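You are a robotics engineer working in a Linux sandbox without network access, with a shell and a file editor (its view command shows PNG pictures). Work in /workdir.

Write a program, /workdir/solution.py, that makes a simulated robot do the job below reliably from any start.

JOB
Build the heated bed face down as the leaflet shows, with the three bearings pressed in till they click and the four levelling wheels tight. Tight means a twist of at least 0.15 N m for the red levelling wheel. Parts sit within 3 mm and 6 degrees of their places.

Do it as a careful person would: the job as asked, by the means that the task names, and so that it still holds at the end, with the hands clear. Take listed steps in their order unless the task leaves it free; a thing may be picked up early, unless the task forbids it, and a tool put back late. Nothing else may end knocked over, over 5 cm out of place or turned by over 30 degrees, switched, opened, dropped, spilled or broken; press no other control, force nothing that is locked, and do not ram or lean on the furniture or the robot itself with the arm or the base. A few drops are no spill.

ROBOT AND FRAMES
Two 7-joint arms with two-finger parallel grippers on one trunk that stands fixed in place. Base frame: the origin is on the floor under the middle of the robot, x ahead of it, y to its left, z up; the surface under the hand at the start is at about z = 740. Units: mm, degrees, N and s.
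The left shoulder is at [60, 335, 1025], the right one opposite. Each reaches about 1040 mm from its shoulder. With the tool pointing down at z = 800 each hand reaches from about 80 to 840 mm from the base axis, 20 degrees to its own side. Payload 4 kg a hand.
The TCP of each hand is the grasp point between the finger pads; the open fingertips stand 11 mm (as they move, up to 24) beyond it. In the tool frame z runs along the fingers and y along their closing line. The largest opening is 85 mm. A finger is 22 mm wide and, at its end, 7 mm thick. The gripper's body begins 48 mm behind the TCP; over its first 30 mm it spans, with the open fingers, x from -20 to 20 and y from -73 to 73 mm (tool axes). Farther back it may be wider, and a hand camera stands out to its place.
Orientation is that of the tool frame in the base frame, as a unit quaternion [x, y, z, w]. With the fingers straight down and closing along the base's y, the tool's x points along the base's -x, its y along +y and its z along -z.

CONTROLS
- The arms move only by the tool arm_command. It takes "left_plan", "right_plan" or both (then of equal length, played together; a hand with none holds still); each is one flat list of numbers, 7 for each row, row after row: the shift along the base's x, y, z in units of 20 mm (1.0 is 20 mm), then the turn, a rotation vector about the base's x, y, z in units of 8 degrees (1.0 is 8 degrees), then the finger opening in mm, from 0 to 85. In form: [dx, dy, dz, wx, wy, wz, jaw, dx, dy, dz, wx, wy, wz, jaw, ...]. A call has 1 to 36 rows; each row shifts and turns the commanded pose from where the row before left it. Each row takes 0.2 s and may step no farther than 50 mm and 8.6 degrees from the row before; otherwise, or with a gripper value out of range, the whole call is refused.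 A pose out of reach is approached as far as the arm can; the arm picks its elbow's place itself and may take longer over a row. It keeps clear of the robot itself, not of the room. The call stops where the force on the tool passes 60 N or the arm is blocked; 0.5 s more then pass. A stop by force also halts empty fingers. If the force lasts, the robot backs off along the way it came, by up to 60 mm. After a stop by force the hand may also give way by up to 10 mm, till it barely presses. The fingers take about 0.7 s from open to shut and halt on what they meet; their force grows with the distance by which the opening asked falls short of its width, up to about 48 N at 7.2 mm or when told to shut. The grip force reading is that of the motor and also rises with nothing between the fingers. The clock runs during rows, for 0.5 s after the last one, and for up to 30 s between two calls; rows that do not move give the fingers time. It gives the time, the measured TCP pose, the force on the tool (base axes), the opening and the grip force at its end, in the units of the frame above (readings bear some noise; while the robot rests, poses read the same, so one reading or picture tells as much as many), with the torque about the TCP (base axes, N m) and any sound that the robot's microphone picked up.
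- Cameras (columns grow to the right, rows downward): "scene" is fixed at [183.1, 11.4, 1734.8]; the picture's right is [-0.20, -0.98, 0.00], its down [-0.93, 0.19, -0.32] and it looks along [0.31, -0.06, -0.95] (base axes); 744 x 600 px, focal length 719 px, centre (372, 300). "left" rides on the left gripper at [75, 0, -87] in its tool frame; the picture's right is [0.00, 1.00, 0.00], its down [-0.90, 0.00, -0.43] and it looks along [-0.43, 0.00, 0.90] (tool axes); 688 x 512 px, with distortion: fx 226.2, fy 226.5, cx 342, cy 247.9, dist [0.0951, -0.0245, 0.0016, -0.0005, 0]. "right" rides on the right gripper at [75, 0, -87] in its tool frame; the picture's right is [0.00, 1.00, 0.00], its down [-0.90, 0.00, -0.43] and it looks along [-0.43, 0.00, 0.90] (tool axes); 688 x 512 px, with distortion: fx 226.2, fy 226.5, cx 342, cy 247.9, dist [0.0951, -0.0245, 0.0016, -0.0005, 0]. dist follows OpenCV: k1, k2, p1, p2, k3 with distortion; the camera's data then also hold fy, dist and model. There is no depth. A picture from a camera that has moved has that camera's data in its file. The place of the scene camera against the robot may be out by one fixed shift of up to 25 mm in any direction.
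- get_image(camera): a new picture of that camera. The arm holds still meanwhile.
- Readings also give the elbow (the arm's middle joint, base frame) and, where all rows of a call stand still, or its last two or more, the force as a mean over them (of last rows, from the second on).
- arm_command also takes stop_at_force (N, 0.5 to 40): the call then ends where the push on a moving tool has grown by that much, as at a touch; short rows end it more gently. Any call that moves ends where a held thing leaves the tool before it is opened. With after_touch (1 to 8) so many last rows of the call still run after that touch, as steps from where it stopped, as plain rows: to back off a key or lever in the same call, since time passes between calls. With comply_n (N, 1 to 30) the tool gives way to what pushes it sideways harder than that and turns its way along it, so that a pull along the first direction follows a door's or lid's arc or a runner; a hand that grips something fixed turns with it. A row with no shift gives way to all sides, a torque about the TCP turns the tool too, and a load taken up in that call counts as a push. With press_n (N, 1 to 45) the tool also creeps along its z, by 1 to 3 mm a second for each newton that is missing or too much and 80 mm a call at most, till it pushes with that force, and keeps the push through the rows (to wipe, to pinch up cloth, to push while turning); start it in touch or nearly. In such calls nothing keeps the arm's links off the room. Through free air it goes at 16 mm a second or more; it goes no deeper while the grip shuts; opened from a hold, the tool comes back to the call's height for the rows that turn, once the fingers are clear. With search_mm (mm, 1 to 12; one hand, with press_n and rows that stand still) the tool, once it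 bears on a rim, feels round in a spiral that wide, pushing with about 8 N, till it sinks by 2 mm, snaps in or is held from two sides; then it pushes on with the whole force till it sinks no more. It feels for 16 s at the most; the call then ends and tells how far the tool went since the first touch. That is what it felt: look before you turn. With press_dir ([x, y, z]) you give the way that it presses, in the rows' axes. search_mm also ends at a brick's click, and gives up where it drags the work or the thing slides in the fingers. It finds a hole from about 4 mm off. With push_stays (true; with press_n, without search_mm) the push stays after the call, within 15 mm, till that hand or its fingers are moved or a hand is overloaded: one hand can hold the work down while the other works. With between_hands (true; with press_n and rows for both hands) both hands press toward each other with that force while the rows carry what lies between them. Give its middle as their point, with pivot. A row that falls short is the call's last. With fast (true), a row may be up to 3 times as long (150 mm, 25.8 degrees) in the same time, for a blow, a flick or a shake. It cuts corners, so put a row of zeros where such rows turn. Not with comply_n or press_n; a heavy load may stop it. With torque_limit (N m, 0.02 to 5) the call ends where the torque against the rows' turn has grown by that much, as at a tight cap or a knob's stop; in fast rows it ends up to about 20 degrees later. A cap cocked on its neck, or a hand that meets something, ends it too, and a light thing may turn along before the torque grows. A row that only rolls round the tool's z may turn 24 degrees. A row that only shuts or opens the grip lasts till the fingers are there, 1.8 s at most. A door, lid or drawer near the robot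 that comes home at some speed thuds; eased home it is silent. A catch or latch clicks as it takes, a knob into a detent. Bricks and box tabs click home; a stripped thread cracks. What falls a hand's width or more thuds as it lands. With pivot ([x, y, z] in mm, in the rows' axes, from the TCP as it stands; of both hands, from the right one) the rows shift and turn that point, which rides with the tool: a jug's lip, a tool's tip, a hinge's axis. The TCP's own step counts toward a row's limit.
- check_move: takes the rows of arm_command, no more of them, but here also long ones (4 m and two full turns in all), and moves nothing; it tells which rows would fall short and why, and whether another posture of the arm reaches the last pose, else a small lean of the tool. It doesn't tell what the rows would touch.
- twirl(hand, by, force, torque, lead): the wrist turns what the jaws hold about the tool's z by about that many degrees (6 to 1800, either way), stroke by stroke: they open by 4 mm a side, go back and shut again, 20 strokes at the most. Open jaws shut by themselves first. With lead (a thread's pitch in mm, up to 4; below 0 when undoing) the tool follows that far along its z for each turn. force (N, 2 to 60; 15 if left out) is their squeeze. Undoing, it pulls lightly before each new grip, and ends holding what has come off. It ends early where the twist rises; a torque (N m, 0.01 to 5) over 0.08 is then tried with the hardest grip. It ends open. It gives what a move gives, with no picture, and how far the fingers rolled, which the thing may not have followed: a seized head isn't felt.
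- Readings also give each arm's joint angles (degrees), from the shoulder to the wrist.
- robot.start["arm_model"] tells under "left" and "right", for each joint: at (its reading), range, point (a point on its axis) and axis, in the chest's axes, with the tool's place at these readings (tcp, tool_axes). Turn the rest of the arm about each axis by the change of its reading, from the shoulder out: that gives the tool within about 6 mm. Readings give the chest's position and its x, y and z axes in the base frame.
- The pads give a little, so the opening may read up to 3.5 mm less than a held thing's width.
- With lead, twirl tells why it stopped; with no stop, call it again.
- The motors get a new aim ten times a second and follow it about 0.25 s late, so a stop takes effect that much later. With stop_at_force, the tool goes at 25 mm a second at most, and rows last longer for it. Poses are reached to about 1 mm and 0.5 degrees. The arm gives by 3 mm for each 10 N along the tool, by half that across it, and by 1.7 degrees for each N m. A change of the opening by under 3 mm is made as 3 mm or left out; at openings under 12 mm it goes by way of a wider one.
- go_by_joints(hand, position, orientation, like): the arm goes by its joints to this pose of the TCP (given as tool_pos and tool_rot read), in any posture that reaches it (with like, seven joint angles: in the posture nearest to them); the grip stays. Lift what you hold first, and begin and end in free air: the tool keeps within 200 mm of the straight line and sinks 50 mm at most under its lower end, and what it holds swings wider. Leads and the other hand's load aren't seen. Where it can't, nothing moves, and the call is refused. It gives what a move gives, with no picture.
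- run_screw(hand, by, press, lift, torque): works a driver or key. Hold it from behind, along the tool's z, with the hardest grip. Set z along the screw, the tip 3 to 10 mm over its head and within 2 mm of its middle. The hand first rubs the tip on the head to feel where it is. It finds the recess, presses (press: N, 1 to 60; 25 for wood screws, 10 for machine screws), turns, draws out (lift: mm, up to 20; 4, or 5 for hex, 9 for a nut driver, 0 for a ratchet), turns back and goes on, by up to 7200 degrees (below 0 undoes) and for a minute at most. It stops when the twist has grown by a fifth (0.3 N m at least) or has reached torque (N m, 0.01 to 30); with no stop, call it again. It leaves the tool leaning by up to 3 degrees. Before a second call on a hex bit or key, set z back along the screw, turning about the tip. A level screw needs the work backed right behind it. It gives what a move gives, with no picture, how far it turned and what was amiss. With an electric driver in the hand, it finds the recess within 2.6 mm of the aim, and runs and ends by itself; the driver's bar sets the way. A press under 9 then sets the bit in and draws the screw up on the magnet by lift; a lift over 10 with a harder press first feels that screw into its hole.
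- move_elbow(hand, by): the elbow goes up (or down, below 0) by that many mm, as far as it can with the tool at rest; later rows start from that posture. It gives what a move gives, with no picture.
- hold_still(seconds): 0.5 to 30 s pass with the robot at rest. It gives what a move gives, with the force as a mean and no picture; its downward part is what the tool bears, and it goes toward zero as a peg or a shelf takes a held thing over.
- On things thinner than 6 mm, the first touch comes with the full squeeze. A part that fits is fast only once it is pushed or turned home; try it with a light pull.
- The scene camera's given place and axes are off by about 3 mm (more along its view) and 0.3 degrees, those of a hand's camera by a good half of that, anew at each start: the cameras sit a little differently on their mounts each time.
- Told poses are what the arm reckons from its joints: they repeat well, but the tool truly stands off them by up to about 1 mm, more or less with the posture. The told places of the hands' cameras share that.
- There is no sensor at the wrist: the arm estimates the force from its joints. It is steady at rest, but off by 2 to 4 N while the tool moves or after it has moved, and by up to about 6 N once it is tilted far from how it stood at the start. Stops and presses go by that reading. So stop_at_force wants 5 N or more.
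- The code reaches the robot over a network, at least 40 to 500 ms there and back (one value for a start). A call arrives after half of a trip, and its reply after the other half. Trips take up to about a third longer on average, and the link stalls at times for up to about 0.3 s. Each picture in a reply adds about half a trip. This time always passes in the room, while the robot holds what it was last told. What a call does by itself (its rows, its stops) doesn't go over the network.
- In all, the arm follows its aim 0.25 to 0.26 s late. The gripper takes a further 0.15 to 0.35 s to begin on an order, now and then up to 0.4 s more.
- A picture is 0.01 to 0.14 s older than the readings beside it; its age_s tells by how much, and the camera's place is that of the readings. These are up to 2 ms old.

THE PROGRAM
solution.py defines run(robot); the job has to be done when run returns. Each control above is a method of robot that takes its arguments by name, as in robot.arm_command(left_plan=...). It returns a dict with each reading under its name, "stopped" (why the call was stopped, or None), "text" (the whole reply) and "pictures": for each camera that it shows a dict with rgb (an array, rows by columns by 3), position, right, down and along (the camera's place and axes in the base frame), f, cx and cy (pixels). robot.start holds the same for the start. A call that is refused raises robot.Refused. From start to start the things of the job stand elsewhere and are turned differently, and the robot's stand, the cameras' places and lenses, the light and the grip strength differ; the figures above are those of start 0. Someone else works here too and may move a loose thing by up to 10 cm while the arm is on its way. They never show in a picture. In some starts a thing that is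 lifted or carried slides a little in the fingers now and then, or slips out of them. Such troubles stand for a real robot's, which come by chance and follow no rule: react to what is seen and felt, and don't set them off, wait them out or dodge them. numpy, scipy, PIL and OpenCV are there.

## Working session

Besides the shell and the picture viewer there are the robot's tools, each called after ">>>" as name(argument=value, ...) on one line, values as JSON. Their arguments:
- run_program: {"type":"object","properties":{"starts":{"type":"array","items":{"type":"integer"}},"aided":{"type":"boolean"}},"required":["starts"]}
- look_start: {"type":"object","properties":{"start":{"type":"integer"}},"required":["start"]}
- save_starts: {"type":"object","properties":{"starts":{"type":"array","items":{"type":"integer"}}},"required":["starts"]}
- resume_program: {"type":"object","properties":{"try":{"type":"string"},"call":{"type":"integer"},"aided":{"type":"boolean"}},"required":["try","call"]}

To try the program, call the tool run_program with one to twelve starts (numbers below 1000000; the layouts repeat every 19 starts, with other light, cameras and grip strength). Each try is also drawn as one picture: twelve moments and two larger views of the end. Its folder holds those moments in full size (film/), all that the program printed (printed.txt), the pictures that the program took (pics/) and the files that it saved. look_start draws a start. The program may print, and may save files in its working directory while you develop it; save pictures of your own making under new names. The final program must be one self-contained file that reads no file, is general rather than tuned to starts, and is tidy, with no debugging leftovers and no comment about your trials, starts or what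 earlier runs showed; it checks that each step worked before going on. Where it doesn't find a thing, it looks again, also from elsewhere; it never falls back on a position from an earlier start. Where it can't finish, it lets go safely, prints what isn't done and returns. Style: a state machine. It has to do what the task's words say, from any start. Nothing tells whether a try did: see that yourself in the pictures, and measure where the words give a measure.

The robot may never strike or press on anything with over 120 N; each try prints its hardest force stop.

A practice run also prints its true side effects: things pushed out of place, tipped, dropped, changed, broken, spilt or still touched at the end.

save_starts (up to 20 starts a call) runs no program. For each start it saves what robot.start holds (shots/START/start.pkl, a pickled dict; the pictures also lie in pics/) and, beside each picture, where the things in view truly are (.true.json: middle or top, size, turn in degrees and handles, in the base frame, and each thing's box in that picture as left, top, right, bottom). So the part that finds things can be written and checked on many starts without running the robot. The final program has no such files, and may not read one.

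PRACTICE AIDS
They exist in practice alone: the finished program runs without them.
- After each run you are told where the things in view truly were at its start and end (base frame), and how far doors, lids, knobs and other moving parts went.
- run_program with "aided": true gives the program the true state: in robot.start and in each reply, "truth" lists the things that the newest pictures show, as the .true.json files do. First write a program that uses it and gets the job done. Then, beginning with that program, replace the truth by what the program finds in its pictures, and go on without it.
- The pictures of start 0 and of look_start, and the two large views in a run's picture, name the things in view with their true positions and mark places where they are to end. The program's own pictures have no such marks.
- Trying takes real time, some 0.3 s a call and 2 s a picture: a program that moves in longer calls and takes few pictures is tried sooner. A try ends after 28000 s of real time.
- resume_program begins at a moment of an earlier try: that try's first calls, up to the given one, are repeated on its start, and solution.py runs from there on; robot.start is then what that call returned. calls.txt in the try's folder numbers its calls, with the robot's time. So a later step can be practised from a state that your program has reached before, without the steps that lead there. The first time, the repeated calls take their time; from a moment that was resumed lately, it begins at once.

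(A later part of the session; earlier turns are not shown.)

```bash
cd /workdir/dev; cat p6_plan.py p7_hands.py
```

```text
# ---------------------------------------------------------------- choosing grasps and places

class Grasp:
    """A way to take a part: the tool's yaw against the part's, a lean about the fingers' closing line, a slide
    along the part, and a skew that the closing fingers take out by turning the part."""

    def __init__(self, shape, yaw, lean=0.0, along=0.0, skew=0.0):
        self.shape, self.yaw, self.lean, self.along, self.skew = shape, yaw, lean, along, skew
        self.opening = 85.0 if skew else shape.grip.opening
        self.awkwardness = abs(lean) / 8 + abs(along) / 15 + abs(skew) / 6

    def stance(self, arm, pose):
        yaw = (pose.yaw if self.shape.period else 0.0) + self.yaw + self.skew
        lean = turn(self.lean * heading(yaw + 90))
        tip = pose(self.shape.grip.tip + [0, self.along, 0])
        tip[2] = max(tip[2], pose.p[2] + 2 + 11 * abs(np.sin(np.radians(self.lean))))
        return arm.stance_for(Pose(tip + lean @ UP * finger_reach(self.shape.grip.width), lean @ spin(yaw) @ TOOL_DOWN))


def all_grasps(shape, leaning):
    leans = (0, 10, -10, 17, -17, 24, -24, 30, -30, 36, -36) if leaning else (0,)
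    slides = (0, 15, -15, 30, -30) if leaning and shape is PAD else (0,)
    skews = (0, 15, -15, 28, -28, 40, -40) if leaning and shape is PAD else (0,)
    return [Grasp(shape, *way) for way in itertools.product(shape.grip.turns, leans, slides, skews)]


def stance_cost(bench, relief, arm, stance, opening):
    """How ill a stance suits: near other things, off the mat, or at the end of the arm's reach."""
    if not arm.can_take(stance):
        return np.inf
    points = stance.pose(gripper_points(round(opening)))
    clearance = relief.clearance(points)
    return (6 * ramp(clearance, 4, 0) + ramp(clearance, 14, 0) + bench.off_mat[cell_index(points)].max() / 50
            + 1.5 * ramp(arm.spare_reach(stance.p, stance.lean), 35, 5))


def ranked_grasps(bench, arm, thing, leaning=False):
    """The grasps by which this arm can take the thing, with their costs, the best first."""
    relief = bench.relief(without=thing)
    ranked = []
    for grasp in all_grasps(thing.shape, leaning):
        stance = grasp.stance(arm, thing.pose)
        cost = stance_cost(bench, relief, arm, stance, grasp.opening) + grasp.awkwardness
        behind = thing.shape is BRACKET and grasp.yaw < 0
        ranked.append((cost + abs(stance.yaw - arm.aim.yaw) / 600 + 1.5 * behind, grasp))
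    return sorted((entry for entry in ranked if entry[0] < np.inf), key=lambda entry: entry[0])


def landing(arm, held, target, angle):
    """The stance that brings a held part to the target, turned by the angle about its own upright axis."""
    return arm.stance_for(target * Pose([0, 0, 0], spin(angle)) * held.inverse())


def best_landing(bench, relief, arm, shape, held, seat):
    """The cost and angle of the best landing on a seat; the camera should see as much of the plate as it can."""
    options = []
    for angle in shape.turns():
        stance = landing(arm, held, bench.plate.pose * seat.place, angle)
        cost = stance_cost(bench, relief, arm, stance, shape.grip.width + 8)
        options.append((cost + apart(stance.pose(CAMERA_AT), bench.plate.pose.p) / 60, angle))
    return min(options)


def best_delivery(bench, arms, seats):
    """The cheapest way to take a loose part straight to one of the seats: (arm, thing, grasp, seat), or None."""
    relief, options = bench.relief(), []
    for arm in arms:
        for thing in bench.loose():
            fitting = [seat for seat in seats if seat.shape is thing.shape]
            for cost, grasp in ranked_grasps(bench, arm, thing)[:2 if thing.shape.period else 1] if fitting else []:
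                held = grasp.stance(arm, thing.pose).pose.inverse() * thing.pose
                for seat in fitting:
                    shared = all(other.spare_reach(bench.plate.pose(seat.place.p)) > 10 for other in arms)
                    total = cost + best_landing(bench, relief, arm, thing.shape, held, seat)[0] + arm.parked + 2 * shared
                    options.append((total, (arm, thing, grasp, seat)))
    cost, delivery = min(options, key=lambda option: option[0], default=(np.inf, None))
    return delivery if cost < np.inf else None


def free_spot(bench, arms, arm, keep_free):
    """The stance at which the arm can set its load down on free mat, in reach of a hand that can fit it."""
    thing = arm.load
    taken = footprints([body for other in bench.things + [bench.plate] if other is not thing for body in other.bodies()])
    room = distance_from(taken | footprints(keep_free) | ~bench.mat)
    seats = [bench.plate.pose(seat.place.p) for seat in bench.open_seats(SEATS) if seat.shape is thing.shape]
    served = {other: sum(other.spare_reach(seat) > 10 for seat in seats) / max(len(seats), 1) for other in arms}
    options = []
    for offset in itertools.product(np.arange(-200, 201, 10.0), np.arange(-300, 301, 10.0), [0.0]):
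        spot = HUB + offset
        margin = room[cell_index(spot)] - thing.shape.radius
        if margin > 4 and arm.spare_reach(spot) > 25:
            use = max(served[other] for other in arms if other.spare_reach(spot) > 25)
            options.append((5 * ramp(margin, 30, 4) + 4 * (1 - use) + apart(spot, thing.pose.p) / 150, offset))
    for _, offset in sorted(options)[:40]:
        for angle in (0, 20, -20, 40, -40, 60, -60):
            stance = landing(arm, thing.place, Pose(HUB + offset, spin(thing.pose.yaw)), angle)
            if arm.can_take(stance) and abs(stance.yaw - arm.aim.yaw) < 90:
                return stance
    raise Setback("there is no free spot on the mat")


def in_the_way(bench, goal):
    """The loose things that the plate would meet on its way to the goal, or lie too close to there."""
    sweep = np.vstack([plate_zone(pose, 7)[0] for pose in (bench.plate.pose, goal)])
    zones = [outline_of(zone) for zone in [sweep] + plate_zone(goal, 14)]
    outlines = {thing: outline_of(np.vstack(thing.bodies())) for thing in bench.loose() if thing.base is None}
    return [thing for thing, shape in outlines.items() if any(cv2.intersectConvexConvex(shape, zone)[0] > 1 for zone in zones)]


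def workplace(bench, arms):
    """Where the plate is best worked on: all its seats in reach, and few parts to be moved or handed over."""
    plate, options = bench.plate.pose, []
    takers = {thing: [arm for arm in arms if arm.spare_reach(thing.pose.p) > 10]
              or [max(arms, key=lambda arm: arm.spare_reach(thing.pose.p))] for thing in bench.loose() if thing.shape is not TRAY}
    spots = [plate.p] + [HUB + offset for offset in itertools.product(np.arange(-70, 101, 10.0), np.arange(-120, 141, 10.0), [0.0])]
    for spot in spots:
        goal = Pose(spot, plate.R)
        spare = {seat: {arm: arm.spare_reach(goal(seat.place(seat.shape.grip.tip))) for arm in arms} for seat in SEATS}
        if min(max(reach.values()) for reach in spare.values()) < 25:
            continue
        cost = apart(spot, plate.p) / 200 + 0.5 * (spot is not spots[0])
        for thing, hands in takers.items():
            strain = np.mean([ramp(max(spare[seat][arm] for arm in hands), 30, 12) for seat in SEATS if seat.shape is thing.shape])
            cost += strain * {BEARING: 4, CARRIAGE: 4}.get(thing.shape, 1)
        cost += sum({TRAY: 50, CARRIAGE: 4}.get(thing.shape, 1) for thing in in_the_way(bench, goal))
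        options.append((cost, goal))
    return min(options, key=lambda option: option[0])[1]


# ---------------------------------------------------------------- what the hands can do

SQUEEZE = 8.0
PROBES = [np.zeros(3)] * 2 + [radius * heading(angle) for radius, first, step in ((0.8, 0, 60), (1.6, 0, 45))
                              for angle in sorted(np.arange(first, 360, step), key=lambda a: a % 180)]


class Moved(Exception):
    """A thing is not where it was planned for; the step has to be planned anew."""


def inward(stance, arm):
    """The nearest stance over the middle of the mat, where the hand can turn without meeting anything tall."""
    offset = at_height(stance.p - HUB, 0)
    p = stance.p - offset * max(0.0, 1 - HUB_RADIUS / max(np.linalg.norm(offset), 1.0))
    return Stance(p, np.clip(stance.yaw, *arm.yaw_range(p)), stance.lean)


class Hands:
    """The two arms and the moves that they make on the bench."""

    def __init__(self, robot, bench):
        self.robot, self.bench = robot, bench
        self.arms = [Arm(robot, "left"), Arm(robot, "right")]
        self.holder = None

    def other(self, arm):
        return self.arms[arm is self.arms[0]]

    # ---- getting about

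    def move(self, arm, *goals, **options):
        """Like Arm.move, but a load that has left the fingers is a setback."""
        arrived = arm.move(*goals, **options)
        if arm.load and arm.width < arm.jaw + 2.5:
            thing, arm.load = arm.load, None
            thing.rest_on(None, Pose(at_height(thing.pose.p, BENCH), spin(thing.pose.yaw)))
            raise Setback(f"the {thing.shape.name} slipped out of the fingers")
        return arrived

    def go(self, arm, *goals, **options):
        if not self.move(arm, *goals, **options):
            raise Setback(f"the {arm.name} arm was stopped on its way")

    def rise(self, arm, jaw=None):
        self.go(arm, arm.aim.at(max(arm.aim.p[2], CRUISE)), step=20, jaw=jaw)

    def travel(self, arm, goal, jaw=None):
        """Lifts clear of everything, crosses by the middle of the mat and comes down to the goal."""
        if self.other(arm) is not self.holder:
            self.park(self.other(arm))
        arm.parked = False
        self.cross(arm, goal, jaw)

    def cross(self, arm, goal, jaw=None):
        if arm.aim.p[2] < CRUISE - 3:
            self.rise(arm)
        start, above = arm.aim, goal.at(max(goal.p[2], CRUISE))
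        path = [above]
        if apart(start.p, goal.p) > 130 or abs(start.yaw - goal.yaw) > 25:
            path = [inward(start, arm), inward(above, arm), above]
        self.go(arm, *path, jaw=jaw)
        if goal.p[2] < above.p[2]:
            self.go(arm, goal, step=15)

    def parking(self, arm):
        return Stance([400.0, 420.0 * arm.side, 1060.0], 30.0 * arm.side)

    def park(self, arm):
        if not arm.parked:
            self.cross(arm, self.parking(arm))
            arm.parked = True

    def steer(self, arm, goal):
        """Brings the tool over the goal as closely as the arm can."""
        self.go(arm, goal, step=10)
        for _ in range(3):
            miss = at_height(arm.measured.p - goal.p, 0)
            if np.linalg.norm(miss) < 0.35:
                break
            self.go(arm, arm.aim.shifted(-miss))

    def lookout(self, arm, stance):
        """Above the stance, with the camera as nearly over that place as the arm and the room allow."""
        for shift in (50, 25):
            above = stance.at(CRUISE).shifted(heading(stance.yaw) * shift)
            if not stance.lean.round().any() and arm.can_take(above) and self.bench.off_mat[cell_index(above.p)] < 10:
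                return above
        return stance.at(CRUISE)

    # ---- looking

    def see_plate(self, arm, view):
        """The plate's pose as this hand sees it; if it is not found, the hand looks again from higher up."""
        for height in (0, 60, 130):
            if height:
                self.go(arm, inward(arm.aim.at(CRUISE + height), arm))
                view = arm.look()
            hidden = view.hidden
            if self.holder and self.holder is not arm:
                hidden = hidden | view.cover([self.holder.pose(solid) for solid in gripper_solids(0.0)], 4)
            pose = self.bench.see_plate(view, hidden)
            if pose:
                return pose
        raise Setback("the plate is not to be seen")

    def find(self, arm, thing):
        """Looks at a loose thing from where the hand is, and from higher up if it is not there."""
        subject = thing.base or thing
        before = thing.pose
        for height in (0, 110):
            if height:
                self.go(arm, inward(arm.aim.at(CRUISE + height), arm))
            view = arm.look()
            self.bench.observe(view)
            if subject.seen_in is view:
                dbg('  found', thing.shape.name, thing.pose.p, 'shift', thing.pose.p - before.p, 'yaw %.1f' % thing.pose.yaw)
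                if height or apart(thing.pose.p, before.p) > 12 or abs(wrap(thing.pose.yaw - before.yaw)) > 10:
                    raise Moved(thing.shape.name)
                return
        raise Setback(f"the {thing.shape.name} is not where it was")

    def see_load(self, arm, view, freedom):
        """The load's place in the tool's frame, as fitted to the picture."""
        sighting = fit(view, arm.load.shape, view.tool * arm.load.place, freedom, (3, 2, 1.5), frame=view.tool.R)
        return view.tool.inverse() * sighting.pose, sighting.support

    # ---- taking and leaving

    def pick(self, arm, thing, grasp):
        shape = thing.shape
        dbg('PICK', shape.name, arm.name, thing.pose.p, 'grasp', grasp.yaw, grasp.lean, grasp.along, grasp.skew)
        self.travel(arm, self.lookout(arm, grasp.stance(arm, thing.pose)), jaw=grasp.opening)
        self.find(arm, thing)
        stance = grasp.stance(arm, thing.pose)
        self.go(arm, stance.at(max(stance.p[2] + 30, BENCH + 68)), step=25)
        self.move(arm, stance, step=5, stop_at_force=10)
        if arm.measured.p[2] > stance.p[2] + 2.5:
            raise Setback(f"the fingers met something over the {shape.name}")
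        width = arm.grip(shape.grip.width - SQUEEZE)
        if not shape.grip.width - 4.5 < width < (80 if grasp.skew else shape.grip.width + 2.5):
            arm.grip(grasp.opening)
            raise Setback(f"the fingers did not close on the {shape.name}")
        arm.load = thing
        thing.rest_on(arm, thing.pose)
        if not (grasp.lean or grasp.skew or shape is BEARING):
            self.see_grip(arm, arm.look())
        self.rise(arm)
        if shape is BEARING:
            thing.place, support = self.see_load(arm, arm.look(), (2, 0.01, 0.01, 0.01, 0.01, 0.01))
            dbg('  bearing held', thing.place.p, support)
            thing.place.p[1] = 0.0

    def see_grip(self, arm, view):
        """Closing fingers centre and straighten a part; along them it stays where it was seen from above."""
        thing = arm.load
        seen, support = self.see_load(arm, view, (1.5, 2, 0.01, 0.01, 0.01, 3 if thing.shape.period else 0.01))
        dbg('  grip w', arm.width, 'held', thing.place.p, seen.p, 'turn', turn_vector(seen.R @ thing.place.R.T), 'sup %.2f' % support)
        arm.as_gripped = seen
        if abs(seen.p[0] - thing.place.p[0]) > 2.0 or support < 0.4:
            arm.load = None
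            thing.rest_on(None, thing.pose)
            arm.grip(thing.shape.grip.opening)
            raise Setback(f"the {thing.shape.name} does not sit well in the fingers")
        thing.place = Pose([thing.place.p[0], seen.p[1], thing.place.p[2]], seen.R)

    def release(self, arm, base, pose, by=8.0):
        thing, arm.load = arm.load, None
        arm.grip(max(arm.width, thing.shape.grip.width) + by)
        thing.rest_on(base, pose)
        return thing

    def put_down(self, arm, keep_free):
        """Sets the load down on free mat."""
        stance = free_spot(self.bench, self.arms, arm, keep_free)
        dbg('PUT DOWN', arm.load.shape.name, stance.p, stance.yaw)
        self.travel(arm, stance.shifted(24 * UP))
        self.move(arm, stance.shifted(8 * UP), step=5, stop_at_force=8) and self.move(arm, stance.shifted(-UP), step=2, stop_at_force=6)
        dbg('  down', arm.measured.p - stance.p)
        pose = arm.load.pose
        self.release(arm, None, Pose(at_height(pose.p, BENCH), spin(pose.yaw)), by=12)
        self.rise(arm)

    def set_aside(self, thing, keep_free):
        """Carries a thing that is in the way, or out of upright reach, to a better spot."""
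        options = [(cost + 0.5 * arm.parked, arm, grasp) for arm in self.arms
                   for cost, grasp in ranked_grasps(self.bench, arm, thing, leaning=True)[:1]]
        if not options:
            raise Setback(f"no hand reaches the {thing.shape.name}")
        _, arm, grasp = min(options, key=lambda option: option[0])
        self.pick(arm, thing, grasp)
        self.put_down(arm, keep_free)

    def drag_plate(self, goal):
        """Pinches one of the plate's screws and slides the plate over the mat."""
        plate, options = self.bench.plate, []
        relief = Relief([body for thing in self.bench.loose() for body in thing.bodies()])
        for arm, screw, yaw in itertools.product(self.arms, SCREWS, range(0, 360, 30)):
            ends = [arm.stance_for(Pose(pose(screw) + (9 + finger_reach(5)) * UP, spin(yaw) @ TOOL_DOWN)) for pose in (plate.pose, goal)]
            cost = sum(stance_cost(self.bench, relief, arm, stance, 26) for stance in ends) + abs(ends[0].yaw - ends[1].yaw)
            ahead = np.dot(unit(plate.pose(screw) - plate.pose.p), unit(goal.p - plate.pose.p))
            options.append((cost - ahead + 0.5 * arm.parked + apart(ends[0].pose(CAMERA_AT), plate.pose.p) / 100, arm, screw, ends[0]))
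        cost, arm, screw, stance = min(options, key=lambda option: option[0])
        if cost == np.inf:
            raise Setback("no hand reaches a screw of the plate")
        dbg('DRAG', arm.name, screw, stance.p, stance.yaw, 'to', goal.p)
        self.travel(arm, stance.at(CRUISE), jaw=26)
        pose = self.see_plate(arm, arm.look())
        if apart(pose(screw), stance.p) > 12:
            raise Moved(PLATE.name)
        stance = Stance(at_height(pose(screw), stance.p[2]), stance.yaw)
        self.go(arm, stance.at(CRUISE))
        self.go(arm, stance, step=5, stop_at_force=10)
        arm.grip(0)
        self.move(arm, Stance(at_height(goal(screw), stance.p[2]), stance.yaw), step=5, stop_at_force=12)
        plate.place = plate.place.moved(at_height(arm.measured.p - stance.p, 0))
        arm.grip(22)
        self.rise(arm)
        self.see_plate(arm, arm.look())

    # ---- fitting parts

    def follow_load(self, arm, view):
        """Takes up any slide of the load since it was gripped."""
        thing = arm.load
        if thing.shape is BEARING:
            return
        believed, thing.place = thing.place, arm.as_gripped
        dbg('  load xy', *[(s.p - thing.place.p, turn_vector(s.R @ thing.place.R.T), round(u, 2)) for s, u in (self.see_load(arm, view, f) for f in ((2, 1, 0.01, 0.01, 0.01, 1), (2, 1, 2, 0.5, 3, 1)))])
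        thing.place = believed
        if thing.shape is CARRIAGE:
            thing.place, _ = self.see_load(arm, view, (1, 1, 1, 1, 1, 1))

    def bring_in(self, arm, seat):
        """Lowers the load onto its seat, feeling round for the way in; gives how far above the seat it stopped."""
        thing = arm.load
        cost, angle = best_landing(self.bench, self.bench.relief(), arm, thing.shape, thing.place, seat)
        if cost == np.inf:
            raise Moved(PLATE.name)
        goal = landing(arm, thing.place, self.bench.plate.pose * seat.place, angle)
        hover = max(seat.rise + 5, 14)
        self.travel(arm, goal.shifted(hover * UP))
        for probe in PROBES:
            view = arm.look()
            self.follow_load(arm, view)
            goal = landing(arm, thing.place, self.see_plate(arm, view) * seat.place, angle)
            if np.linalg.norm(goal.p + hover * UP - arm.aim.p) > 6:
                if not arm.can_take(goal):
                    raise Moved(PLATE.name)
                self.travel(arm, goal.shifted(hover * UP))
                continue
            self.steer(arm, goal.shifted(spin(goal.yaw) @ probe + (seat.rise + 1.5) * UP))
            miss = arm.measured.p - goal.p
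            if self.move(arm, arm.aim.at(goal.p[2] + max(seat.rise - 4, 0)), step=1, stop_at_force=6) and seat.rise > 4:
                self.move(arm, arm.aim.at(goal.p[2]), step=3, stop_at_force=8)
            left = arm.measured.p[2] - goal.p[2]
            dbg('  probe', probe[:2], 'miss', miss[:2], (arm.measured.p - goal.p)[:2], 'left %.2f of %.1f' % (left, seat.rise), 'F', arm.force)
            if left < max(seat.rise - 4, 1.5):
                return left
            self.go(arm, arm.aim.at(goal.p[2] + hover), step=10)
        raise Setback(f"the {thing.shape.name} does not find its seat")

    def press_home(self, arm):
        """Presses the held bearing into its holder until it clicks."""
        top = arm.aim
        for force in (28, 37, 45):
            self.move(arm, arm.aim, rest=5, press_n=force)
            dbg('  press', force, arm.measured.p - top.p, arm.force)
            if heard(arm.reply):
                return True
        return False

    def fit_part(self, arm, seat):
        """Puts the load on its seat, lets go and checks that it sits there."""
        dbg('FIT', seat.shape.name, seat.place.p, arm.name)
        self.bring_in(arm, seat)
        clicked = seat.shape is not BEARING or self.press_home(arm)
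        thing = self.release(arm, self.bench.plate, self.bench.plate.pose * seat.place)
        self.bench.fitted[seat] = thing
        if seat.shape is BEARING:
            arm.move(arm.aim.shifted(44 * UP))
            arm.aim = arm.measured
        self.rise(arm)
        self.go(arm, self.lookout(arm, arm.aim))
        view = arm.look()
        pose = self.see_plate(arm, view) * seat.place
        if seat.shape is not BEARING:
            s = judged(view, seat.shape, pose, view.hidden, (3, 3, 0.01, 0.01, 0.01, 5))
            dbg('  check', (pose.inverse() * s.pose).p, 'yaw %.1f' % wrap(s.pose.yaw - pose.yaw, seat.shape.period or 360), 'sup %.2f merit %.2f' % (s.support, s.merit), colour_match(view, seat.shape, s.pose, view.hidden))
        else:
            dbg('  clicked', clicked)

    # ---- holding the plate

    def holding_stance(self, arm, edge, flip):
        """Shut fingertips on the middle of one of the plate's edges, the hand leaning away from the plate."""
        out = self.bench.plate.pose.yaw + bearing_of(edge)
        lean = turn(30 * heading(out + 90))
        tip = self.bench.plate.pose(edge * 63 + (PLATE_TOP + 3.5) * UP)
        return arm.stance_for(Pose(tip + lean @ UP * finger_reach(0), lean @ spin(out + flip) @ TOOL_DOWN))

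    def hold_plate(self, arm, edge, flip):
        self.travel(arm, self.holding_stance(arm, edge, flip).at(CRUISE), jaw=0)
        self.see_plate(arm, arm.look())
        stance = self.holding_stance(arm, edge, flip)
        dbg('HOLD', arm.name, edge, flip, stance.p, stance.yaw)
        self.travel(arm, stance.shifted(12 * UP))
        self.move(arm, stance.shifted(-5 * UP), step=1.5, stop_at_force=6)
        dbg('  touch', arm.measured.p - stance.p)
        if abs(arm.measured.p[2] - stance.p[2]) > 4:
            raise Setback("the holding hand did not find the plate")
        self.holder = arm
        self.move(arm, arm.aim, rest=4, press_n=12, press_dir=[0, 0, -1], push_stays=True)

    def let_plate_go(self):
        if self.holder:
            arm = self.holder
            self.park(self.other(arm))
            self.holder = None
            arm.move(arm.aim.shifted(40 * UP))
            arm.aim = arm.measured


def heard(reply):
    return any(word in line for line in reply["text"].splitlines() if "heard" in line for word in ("snap", "click"))
```

```bash
cd /workdir/dev; cat p8_job.py x_log.py lib.py
```

```text
# ---------------------------------------------------------------- the job

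SURVEY = [[(500, 210, 985, 0), (670, 210, 985, 0)], [(440, 120, 950, 40), (600, 60, 930, 90), (690, 160, 920, 10)]]
CALIBRATION = [(25, 70, 45, 0), (95, 35, -45, 0), (165, 85, 0, 45), (235, 70, -45, 0), (305, 35, 45, 15)]


class Builder:
    """The state machine. Each state does one piece of work, checks it, and gives the state that comes next."""

    def __init__(self, robot):
        self.robot = robot
        self.bench = Bench()
        self.hands = Hands(robot, self.bench)
        self.arms = self.hands.arms
        self.tight = set()
        self.interrupted = None

    def run(self):
        state, setbacks = self.start, 0
        state = resumed(self, state)  # dbg(
        while state:
            checkpoint(self, state)  # dbg(
            try:
                state = state()
            except Moved as moved:
                dbg('MOVED', moved)
                setbacks += 0.3
                self.interrupted, state = state, self.empty_hands
            except (Setback, self.robot.Refused) as trouble:
                print("Setback:", trouble)
                dbg('SETBACK', trouble)
                setbacks += 1
                if state not in (self.recover, self.empty_hands):
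                    self.interrupted = state
                state = self.recover
            if setbacks > 6:
                return

    def start(self):
        for arm in self.arms:
            self.hands.go(arm, self.hands.parking(arm))
            arm.parked = True
        return self.survey

    def look_round(self):
        views = []
        for tour in SURVEY:
            for arm in self.arms:
                for x, y, z, yaw in tour:
                    self.hands.travel(arm, Stance([x, y * arm.side, z], yaw * arm.side), jaw=85)
                    views.append(arm.look())
            missing = self.bench.take_stock(views)
            dbg('STOCK', missing, [(t.shape.name, t.pose.p[:2].round().tolist()) for t in self.bench.loose()])
            if not missing:
                return
        raise Setback("not found: " + ", ".join(missing))

    def survey(self):
        self.look_round()
        return self.make_room

    def make_room(self):
        """Draws the plate to where the hands can work on it, after clearing its way."""
        goal = workplace(self.bench, self.arms)
        blocking = [thing for thing in in_the_way(self.bench, goal) if thing.shape.grip]
        dbg('ROOM', self.bench.plate.pose.p, goal.p, [t.shape.name for t in blocking])
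        if blocking:
            sweep = np.vstack([plate_zone(pose, 8)[0] for pose in (self.bench.plate.pose, goal)])
            self.hands.set_aside(blocking[0], [sweep] + plate_zone(goal, 10))
        elif apart(goal.p, self.bench.plate.pose.p) > 8:
            self.hands.drag_plate(goal)
        else:
            return self.calibrate_cameras
        return self.make_room

    def calibrate_cameras(self):
        for arm in sorted(self.arms, key=lambda arm: arm.parked):
            centre, views = self.bench.plate.pose.p, []
            for roll, ahead, aside, higher in CALIBRATION:
                yaw = bearing_of(centre - arm.shoulder) + arm.side * roll
                p = at_height(centre + heading(yaw) * ahead + heading(yaw + 90) * aside, CRUISE + higher)
                p = p + unit(at_height(arm.shoulder - p, 0)) * max(0.0, 20 - arm.spare_reach(p))
                self.hands.travel(arm, inward(Stance(p, yaw), arm), jaw=85)
                views.append(arm.look())
                self.hands.see_plate(arm, views[-1])
            mount, pose, support = calibrate(views, self.bench.plate.pose)
            dbg('MOUNT', arm.name, mount, pose.p, pose.yaw, support)
            if support < 0.7 or np.abs(mount[:3]).max() > 7:
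                raise Setback("the pictures of the plate do not agree")
            arm.mount, self.bench.plate.place = mount, pose
        return self.lay_pads

    def fit_one(self, seats):
        """Fits one more part to these seats, or first brings it within reach; tells whether all are filled."""
        seats = self.bench.open_seats(seats)
        if not seats:
            return True
        delivery = best_delivery(self.bench, self.arms, seats)
        if delivery:
            arm, thing, grasp, seat = delivery
            self.hands.pick(arm, thing, grasp)
            self.hands.fit_part(arm, seat)
        else:
            thing = min(self.bench.loose(seats[0].shape), key=lambda thing: apart(thing.pose.p, HUB))
            self.hands.set_aside(thing, plate_zone(self.bench.plate.pose, 10))
        return False

    def lay_pads(self):
        return self.hang_bracket if self.fit_one(PAD_SEATS) else self.lay_pads

    def hang_bracket(self):
        return self.stack_spacers if self.fit_one([BRACKET_SEAT]) else self.hang_bracket

    def stack_spacers(self):
        return self.lower_carriage if self.fit_one(SPACER_SEATS) else self.stack_spacers

    def lower_carriage(self):
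        return self.press_bearings if self.fit_one([CARRIAGE_SEAT]) else self.lower_carriage

    def press_bearings(self):
        return self.start_wheels if self.fit_one(BEARING_SEATS) else self.press_bearings

    def start_wheels(self):
        return self.tighten_wheels if self.fit_one(WHEEL_SEATS) else self.start_wheels

    def tighten_wheels(self):
        return experiment(self)

    def empty_hands(self):
        for arm in self.arms:
            if arm.load:
                self.hands.put_down(arm, plate_zone(self.bench.plate.pose, 10))
        return self.interrupted

    def recover(self):
        self.hands.let_plate_go()
        self.empty_hands()
        self.look_round()
        return self.interrupted


def run(robot):
    robot = Log(robot)  # dbg(
    Builder(robot).run()


import pickle as _pickle, copy as _copy, time as _time, traceback as _tb
_DBG = None
RESUME = None
def dbg(*a):
    global _DBG
    if _DBG is None: _DBG = open('dbg.txt', 'w')
    with np.printoptions(precision=2, suppress=True, linewidth=200):
        print(*a, file=_DBG, flush=True)
class Log:
    def __init__(s, robot):
        s.r = robot; s.start = robot.start; s.Refused = robot.Refused; s.f = open('log.pkl', 'wb'); s.n = 0; s.t = 0; s.truth=robot.start.get('truth'); s.dump('start', {}, robot.start)
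    def dump(s, n, kw, d):
        _pickle.dump((n, kw, {k: v for k, v in d.items() if k != 'pictures' or n in ('start', 'get_image')}), s.f); s.f.flush()
    def __getattr__(s, n):
        def f(**kw):
            d = getattr(s.r, n)(**kw); s.n += 1; s.dump(n, kw, d); s.t = d.get('time', s.t)
            if 'truth' in d: s.truth = d['truth']
            if n == 'get_image': dbg(f'  #{s.n} look', kw['camera'])
            elif n != 'check_move':
                std = ('time', 'chest', 'left_', 'right_', 'left joints', 'right joints')
                extra = [l for l in d['text'].split('\n') if not l.startswith(std)]
                opts = {k: v for k, v in kw.items() if 'plan' not in k}
                if extra or set(opts)-{'stop_at_force'}:
                    h = kw.get('hand') or ('left' if 'left_plan' in kw else 'right')
                    dbg(f'  #{s.n} t={s.t}', n, opts, h[0], d[h + '_tool_pos'], 'F', d[h + '_force'], 'T', d[h + '_ft_torque'], 'w', d[h + '_grip_width'], '|', ' / '.join(extra)[:260])
            return d
        return f
_SHAPES = None
def _state_of(b):
    shapes = [PLATE, PAD, BRACKET, LONG_SPACER, SHORT_SPACER, CARRIAGE, WHEEL, BEARING, TRAY]
    T = [b.bench.plate] + b.bench.things if b.bench.plate else []
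    ref = lambda x: None if x is None else (x.name if isinstance(x, Arm) else T.index(x))
    return dict(things=[(shapes.index(t.shape), t.place.p, t.place.R, ref(t.base)) for t in T], fitted={SEATS.index(k): ref(v) for k, v in b.bench.fitted.items()},
                mat=np.packbits(b.bench.mat), tight=[SEATS.index(k) for k in b.tight],
                arms=[dict(mount=a.mount, gains=a.gains, bias=a.bias, looks=a.looks, jaw=a.jaw, parked=a.parked, aim=(a.aim.p, a.aim.yaw, a.aim.lean)) for a in b.arms])
_STATES = {}
def checkpoint(b, state):
    dbg(f'== {state.__name__} call {b.robot.n} t={b.robot.t}')
    _STATES[b.robot.n] = (state.__name__, _state_of(b)); _pickle.dump(_STATES, open('states.pkl', 'wb'))
    _pickle.dump(dict(mount={a.name: a.mount for a in b.arms}, gains={a.name: a.gains if a.gains is not None else np.ones(3) for a in b.arms}), open('state.pkl', 'wb'))
def resumed(b, state):
    if not RESUME: return state
    name, S = _pickle.load(open(f'/workdir/runs/{RESUME[0]}/states.pkl', 'rb'))[RESUME[1]]
    shapes = [PLATE, PAD, BRACKET, LONG_SPACER, SHORT_SPACER, CARRIAGE, WHEEL, BEARING, TRAY]
    T = [Thing(shapes[k], Pose(p, R)) for k, p, R, _ in S['things']]
    for t, (_, _, _, base) in zip(T, S['things']):
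        t.base = None if base is None else (b.arms[base == 'right'] if isinstance(base, str) else T[base])
        if isinstance(t.base, Arm): t.base.load = t
    b.bench.plate, b.bench.things = T[0], T[1:]; b.bench.fitted = {SEATS[k]: T[v] for k, v in S['fitted'].items()}
    b.bench.mat = np.unpackbits(S['mat'])[:CHART_SHAPE[0] * CHART_SHAPE[1]].reshape(CHART_SHAPE) > 0; b.bench.chart_mat([]); b.tight = {SEATS[k] for k in S['tight']}
    for a, d in zip(b.arms, S['arms']):
        d = dict(d); aim = d.pop('aim'); a.__dict__.update(d); a.read(b.robot.start); a.aim = Stance(*aim)
    b.interrupted = getattr(b, RESUME[2]) if len(RESUME) > 2 else None
    return getattr(b, name)
def experiment(b):
    return None
import glob,pickle,json,sys,os
def dbg(*a): pass
for f in sorted(glob.glob('/workdir/dev/p[0-9]_*.py')): exec(compile(open(f).read(),f,'exec'),globals())
np.set_printoptions(precision=2,suppress=True,linewidth=200)
def readlog(path):
    out=[]
    with open(path,'rb') as f:
        while True:
            try: out.append(pickle.load(f))
            except EOFError: return out
def save(name,rgb): cv2.imwrite(name,np.ascontiguousarray(np.clip(rgb,0,255).astype(np.uint8)[:,:,::-1]))
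def truth(i):
    T={}
    for c in ['scene','left','right']:
        for t in json.load(open(f'/workdir/shots/{i}/pics/000_{c}.true.json'))['things']:
            T[(t['name'],tuple(t['centre']))]=t
    return [T[k] for k in sorted(T)]
def tile(ims,n):
    h=max(i.shape[0] for i in ims); w=max(i.shape[1] for i in ims)
    ims=[np.pad(np.clip(i,0,255).astype(np.uint8),((0,h-i.shape[0]),(0,w-i.shape[1]),(0,0))) for i in ims]
    while len(ims)%n: ims.append(np.zeros_like(ims[0]))
    return np.vstack([np.hstack(ims[k:k+n]) for k in range(0,len(ims),n)])
class Run:
        s.L=readlog(path+'/log.pkl'); s.gains={h:white_balance(s.L[0][2]['pictures'][h]['rgb']) if h in s.L[0][2].get('pictures',{}) else np.ones(3) for h in ('left','right')}
        s.mount={'left':np.zeros(6),'right':np.zeros(6)}
        if os.path.exists(path+'/state.pkl'):
            st=pickle.load(open(path+'/state.pkl','rb')); s.mount=st['mount']; s.gains=st['gains']
        s.pics=[i for i,(n,k,d) in enumerate(s.L) if n=='get_image']
    def view(s,i):
        n,k,d=s.L[i]; h=k['camera']; j=i
        while h+'_grip_width' not in s.L[j][2]: j-=1
        return View(d['pictures'][h],s.L[j][2][h+'_grip_width'],s.mount[h],s.gains[h])
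    def truth(s,i,name): return [t for t in s.L[i][2]['truth'] if name in t['name']]
def overlay(v,shape,pose,size=None,zoom=4,gain=1.3,hidden=None):
    E=[(shape.marks,None)] if len(shape.marks) else []
    if shape.colour: E.append((outline(v,shape,pose),shape.colour))
    allp=v.project(pose(np.vstack([e[:,:3] for e,_ in E]))); c=(allp.min(0)+allp.max(0))/2
    if size is None: size=int((allp.max(0)-allp.min(0)).max()+16)
    zoom=zoom if zoom<20 else zoom/size
    o=np.round(c-size/2); M=np.array([[zoom,0,-o[0]*zoom],[0,zoom,-o[1]*zoom]])
    im=cv2.warpAffine(np.clip(v.rgb*gain,0,255),M,(int(size*zoom),)*2,flags=cv2.INTER_CUBIC)
    for e,col in E:
        seen,found,px,n=find_edges(v,carried(pose,e),1.5,col,hidden); q=v.project(pose(e[:,:3]))
        for s_,f,p,qq in zip(seen,found,px,q):
            if s_: cv2.circle(im,tuple(np.round((qq-o)*zoom).astype(int).tolist()),1,(255,255,0) if f and np.linalg.norm(p-qq)<0.8 else (255,0,255),-1)
    return im
def rect(v,pose,z,x0,x1,y0,y1,s=10,grid=5,gain=1.3):
    xs=np.arange(x0,x1,1/s); ys=np.arange(y1,y0,-1/s); X,Y=np.meshgrid(xs,ys)
    px=v.project(pose(np.stack([X,Y,X*0+z],-1))).astype(np.float32)
    im=np.clip(cv2.remap(v.rgb,px[...,0],px[...,1],cv2.INTER_CUBIC)*gain,0,255)
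    for x in np.arange(np.ceil(x0/grid)*grid,x1,grid):
        for y in np.arange(np.ceil(y0/grid)*grid,y1,grid):
            cv2.circle(im,(int(round((x-x0)*s)),int(round((y1-y)*s))),2 if x==0 or y==0 else 1,(255,0,0) if x==0 or y==0 else (255,255,0),-1)
    return im
def wire(v,solids,pose,c,size,zoom,gain=1.5):
    o=np.round(v.project(pose(c))-size/2); M=np.array([[zoom,0,-o[0]*zoom],[0,zoom,-o[1]*zoom]],float)
    im=cv2.warpAffine(np.clip(v.rgb*gain,0,255),M,(int(size*zoom),)*2,flags=cv2.INTER_CUBIC)
    for s in solids:
        q=np.round((v.project(pose(s))-o)*zoom).astype(int)
        if len(s)==8:
            for i in range(8):
                for b in (1,2,4):
                    if not i&b: cv2.line(im,tuple(q[i].tolist()),tuple(q[i|b].tolist()),(255,255,0),1)
        else:
            for p in q: cv2.circle(im,tuple(p.tolist()),1,(255,255,0),-1)
    return im
```

View /workdir/start0/pics/000_scene.png

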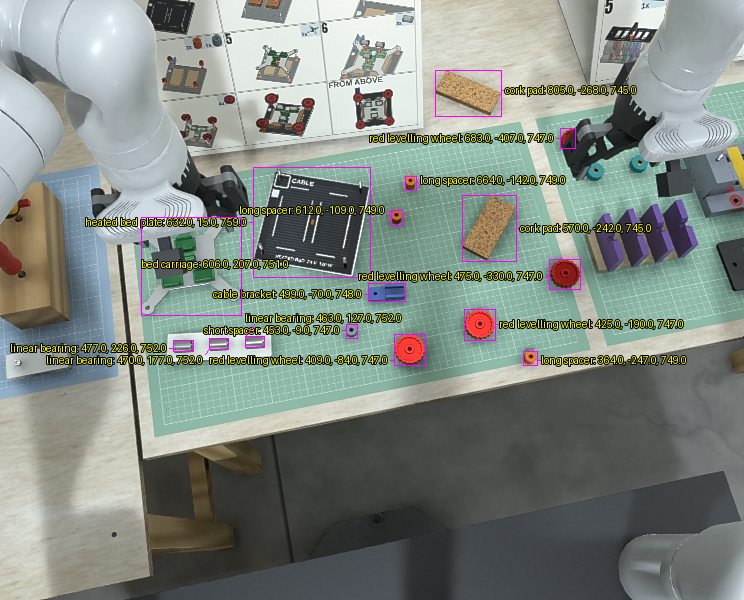

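>>> run_program(starts=[17,0,5,9], aided=true)

```text
start 17: the program ran to its end; ended at 544 s after 362 calls; force stops 0; side effects: none; picture: runs/016_start17/film.png
truly, at the start (base frame, mm): heated bed plate middle [578.0, 25.0, 759.0], turned -93.0 degrees; cork pad middle [647.0, -116.0, 745.0], turned -116.0 degrees; cork pad middle [733.0, -287.0, 745.0], turned -78.0 degrees; cable bracket middle [421.0, -144.0, 748.0], turned -178.0 degrees; short spacer middle [377.0, 190.0, 747.0], turned -126.0 degrees; long spacer middle [430.0, 26.0, 749.0], turned 133.0 degrees; long spacer middle [425.0, 249.0, 749.0], turned 2.0 degrees; long spacer middle [396.0, -12.0, 749.0], turned -100.0 degrees; bed carriage middle [677.0, 240.0, 751.0], turned -70.0 degrees; red levelling wheel middle [524.0, -277.0, 747.0], turned 155.0 degrees; red levelling wheel middle [634.0, -203.0, 747.0], turned -87.0 degrees; red levelling wheel middle [532.0, -175.0, 747.0], turned -48.0 degrees; red levelling wheel middle [735.0, -18.0, 747.0], turned -117.0 degrees; linear bearing middle [478.0, 298.0, 752.0], turned -67.0 degrees; linear bearing middle [498.0, 252.0, 752.0], turned -67.0 degrees; linear bearing middle [518.0, 206.0, 752.0], turned -67.0 degrees
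truly, at the end (base frame, mm): heated bed plate middle [547.0, 13.0, 759.0], turned -98.0 degrees; cork pad middle [550.0, 43.0, 748.0], turned -98.0 degrees; cork pad middle [542.0, -17.0, 748.0], turned -98.0 degrees; cable bracket middle [633.0, 63.0, 749.0], turned -98.0 degrees; short spacer middle [617.0, 65.0, 754.0], turned 46.0 degrees; long spacer middle [476.0, -39.0, 752.0], turned 84.0 degrees; long spacer middle [599.0, -58.0, 752.0], turned -3.0 degrees; bed carriage middle [547.0, 12.0, 772.0], turned -98.0 degrees; red levelling wheel middle [599.0, -58.0, 775.0], turned -110.0 degrees; red levelling wheel middle [494.0, 83.0, 775.0], turned 93.0 degrees; red levelling wheel middle [617.0, 65.0, 775.0], turned -95.0 degrees; linear bearing middle [576.0, 31.0, 775.0], turned -98.0 degrees; linear bearing middle [569.0, -14.0, 775.0], turned 82.0 degrees; linear bearing middle [521.0, 16.0, 775.0], turned 81.0 degrees; bearing holder middle [497.0, 252.0, 744.0], turned -67.0 degrees; leaflet middle [884.0, 11.0, 873.0], turned -90.0 degrees
truly, parts that move: way bar (green end pushed in: it drives in; red: o slides from -5 (shut) to 5 (open) mm: 5 at the start, 5 to 5 on the way, 5 at the end

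start 0: the program ran to its end; ended at 593 s after 407 calls; force stops 0; side effects: none; picture: runs/016_start0/film.png
truly, at the start (base frame, mm): heated bed plate middle [632.0, 15.0, 759.0], turned -112.0 degrees; cork pad middle [570.0, -242.0, 745.0], turned 49.0 degrees; cork pad middle [805.0, -268.0, 745.0], turned 143.0 degrees; cable bracket middle [499.0, -70.0, 748.0], turned 171.0 degrees; short spacer middle [453.0, -9.0, 747.0], turned -177.0 degrees; long spacer middle [664.0, -142.0, 749.0], turned -121.0 degrees; long spacer middle [364.0, -247.0, 749.0], turned 2.0 degrees; long spacer middle [612.0, -109.0, 749.0], turned 61.0 degrees; bed carriage middle [606.0, 207.0, 751.0], turned 88.0 degrees; red levelling wheel middle [409.0, -84.0, 747.0], turned 78.0 degrees; red levelling wheel middle [475.0, -330.0, 747.0], turned 110.0 degrees; red levelling wheel middle [683.0, -407.0, 747.0], turned -4.0 degrees; red levelling wheel middle [425.0, -190.0, 747.0], turned 56.0 degrees; linear bearing middle [477.0, 226.0, 752.0], turned -98.0 degrees; linear bearing middle [470.0, 177.0, 752.0], turned -98.0 degrees; linear bearing middle [463.0, 127.0, 752.0], turned -98.0 degrees
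truly, at the end (base frame, mm): heated bed plate middle [554.0, 6.0, 759.0], turned -119.0 degrees; cork pad middle [569.0, 32.0, 748.0], turned -119.0 degrees; cork pad middle [539.0, -20.0, 748.0], turned -119.0 degrees; cable bracket middle [653.0, 22.0, 749.0], turned -119.0 degrees; short spacer middle [639.0, 30.0, 754.0], turned -37.0 degrees; long spacer middle [578.0, -78.0, 752.0], turned 61.0 degrees; long spacer middle [469.0, -19.0, 752.0], turned 18.0 degrees; long spacer middle [531.0, 90.0, 752.0], turned -165.0 degrees; bed carriage middle [555.0, 6.0, 772.0], turned -119.0 degrees; red levelling wheel middle [578.0, -78.0, 775.0], turned -160.0 degrees; red levelling wheel middle [470.0, -18.0, 775.0], turned 34.0 degrees; red levelling wheel middle [638.0, 30.0, 775.0], turned 88.0 degrees; red levelling wheel middle [530.0, 90.0, 775.0], turned 12.0 degrees; linear bearing middle [588.0, 14.0, 775.0], turned 61.0 degrees; linear bearing middle [566.0, -26.0, 775.0], turned 61.0 degrees; linear bearing middle [532.0, 19.0, 775.0], turned -119.0 degrees

start 5: the program ran to its end; ended at 716 s after 451 calls; force stops 0; side effects: none; picture: runs/016_start5/film.png
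truly, at the start (base frame, mm): heated bed plate middle [708.0, -30.0, 759.0], turned -1.0 degrees; cork pad middle [838.0, -285.0, 745.0], turned 179.0 degrees; cork pad middle [744.0, -375.0, 745.0], turned 163.0 degrees; cable bracket middle [564.0, -201.0, 748.0], turned 108.0 degrees; short spacer middle [844.0, -46.0, 747.0], turned -67.0 degrees; long spacer middle [526.0, -91.0, 749.0], turned 111.0 degrees; long spacer middle [582.0, -76.0, 749.0], turned -110.0 degrees; long spacer middle [555.0, -29.0, 749.0], turned -164.0 degrees; bed carriage middle [695.0, 157.0, 751.0], turned -109.0 degrees; red levelling wheel middle [643.0, -200.0, 747.0], turned -128.0 degrees; red levelling wheel middle [726.0, -243.0, 747.0], turned -30.0 degrees; red levelling wheel middle [466.0, -295.0, 747.0], turned 35.0 degrees; red levelling wheel middle [541.0, -314.0, 747.0], turned 135.0 degrees; linear bearing middle [520.0, 197.0, 752.0], turned -71.0 degrees; linear bearing middle [536.0, 150.0, 752.0], turned -71.0 degrees; linear bearing middle [552.0, 103.0, 752.0], turned -71.0 degrees
truly, at the end (base frame, mm): heated bed plate middle [598.0, -73.0, 759.0], turned -12.0 degrees; cork pad middle [627.0, -80.0, 748.0], turned -12.0 degrees; cork pad middle [569.0, -66.0, 748.0], turned 168.0 degrees; cable bracket middle [554.0, 17.0, 749.0], turned -13.0 degrees; short spacer middle [550.0, 1.0, 754.0], turned 9.0 degrees; long spacer middle [672.0, -26.0, 752.0], turned -66.0 degrees; long spacer middle [524.0, -121.0, 752.0], turned 162.0 degrees; long spacer middle [646.0, -147.0, 752.0], turned 61.0 degrees; bed carriage middle [598.0, -73.0, 772.0], turned -12.0 degrees; red levelling wheel middle [524.0, -121.0, 775.0], turned 160.0 degrees; red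 levelling wheel middle [645.0, -147.0, 775.0], turned -57.0 degrees; red levelling wheel middle [550.0, 1.0, 775.0], turned -22.0 degrees; red levelling wheel middle [671.0, -25.0, 775.0], turned -147.0 degrees; linear bearing middle [626.0, -53.0, 775.0], turned 168.0 degrees; linear bearing middle [593.0, -99.0, 775.0], turned -12.0 degrees; linear bearing middle [581.0, -44.0, 774.0], turned 168.0 degrees
Setback: the fingers did not close on the cork pad
Setback: the carriage slipped out of the fingers

start 9: the program ran to its end; ended at 621 s after 393 calls; force stops 0; side effects: none; picture: runs/016_start9/film.png
truly, at the start (base frame, mm): heated bed plate middle [650.0, 68.0, 759.0], turned -92.0 degrees; cork pad middle [750.0, -87.0, 745.0], turned -180.0 degrees; cork pad middle [839.0, -227.0, 745.0], turned 102.0 degrees; cable bracket middle [440.0, 247.0, 748.0], turned 96.0 degrees; short spacer middle [782.0, 5.0, 747.0], turned -156.0 degrees; long spacer middle [421.0, -208.0, 749.0], turned 28.0 degrees; long spacer middle [516.0, 59.0, 749.0], turned 14.0 degrees; long spacer middle [500.0, -142.0, 749.0], turned 147.0 degrees; bed carriage middle [667.0, 271.0, 751.0], turned 13.0 degrees; red levelling wheel middle [642.0, -237.0, 747.0], turned 133.0 degrees; red levelling wheel middle [468.0, -71.0, 747.0], turned -44.0 degrees; red levelling wheel middle [656.0, -88.0, 747.0], turned -42.0 degrees; red levelling wheel middle [460.0, 56.0, 747.0], turned -26.0 degrees; linear bearing middle [529.0, 348.0, 752.0], turned -91.0 degrees; linear bearing middle [528.0, 298.0, 752.0], turned -91.0 degrees; linear bearing middle [528.0, 248.0, 752.0], turned -91.0 degrees
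truly, at the end (base frame, mm): heated bed plate middle [608.0, 45.0, 759.0], turned -96.0 degrees; cork pad middle [605.0, 15.0, 748.0], turned -96.0 degrees; cork pad middle [611.0, 74.0, 748.0], turned -96.0 degrees; cable bracket middle [692.0, 99.0, 749.0], turned -95.0 degrees; short spacer middle [676.0, 101.0, 754.0], turned -176.0 degrees; long spacer middle [664.0, -23.0, 752.0], turned 116.0 degrees; long spacer middle [540.0, -11.0, 752.0], turned 83.0 degrees; long spacer middle [552.0, 112.0, 752.0], turned -129.0 degrees; bed carriage middle [608.0, 44.0, 772.0], turned -95.0 degrees; red levelling wheel middle [664.0, -23.0, 775.0], turned 172.0 degrees; red levelling wheel middle [676.0, 100.0, 775.0], turned -156.0 degrees; red levelling wheel middle [552.0, 112.0, 775.0], turned 117.0 degrees; red levelling wheel middle [540.0, -11.0, 775.0], turned 26.0 degrees; linear bearing middle [631.0, 19.0, 774.0], turned 85.0 degrees; linear bearing middle [636.0, 65.0, 775.0], turned 84.0 degrees; linear bearing middle [582.0, 46.0, 775.0], turned 85.0 degrees
```

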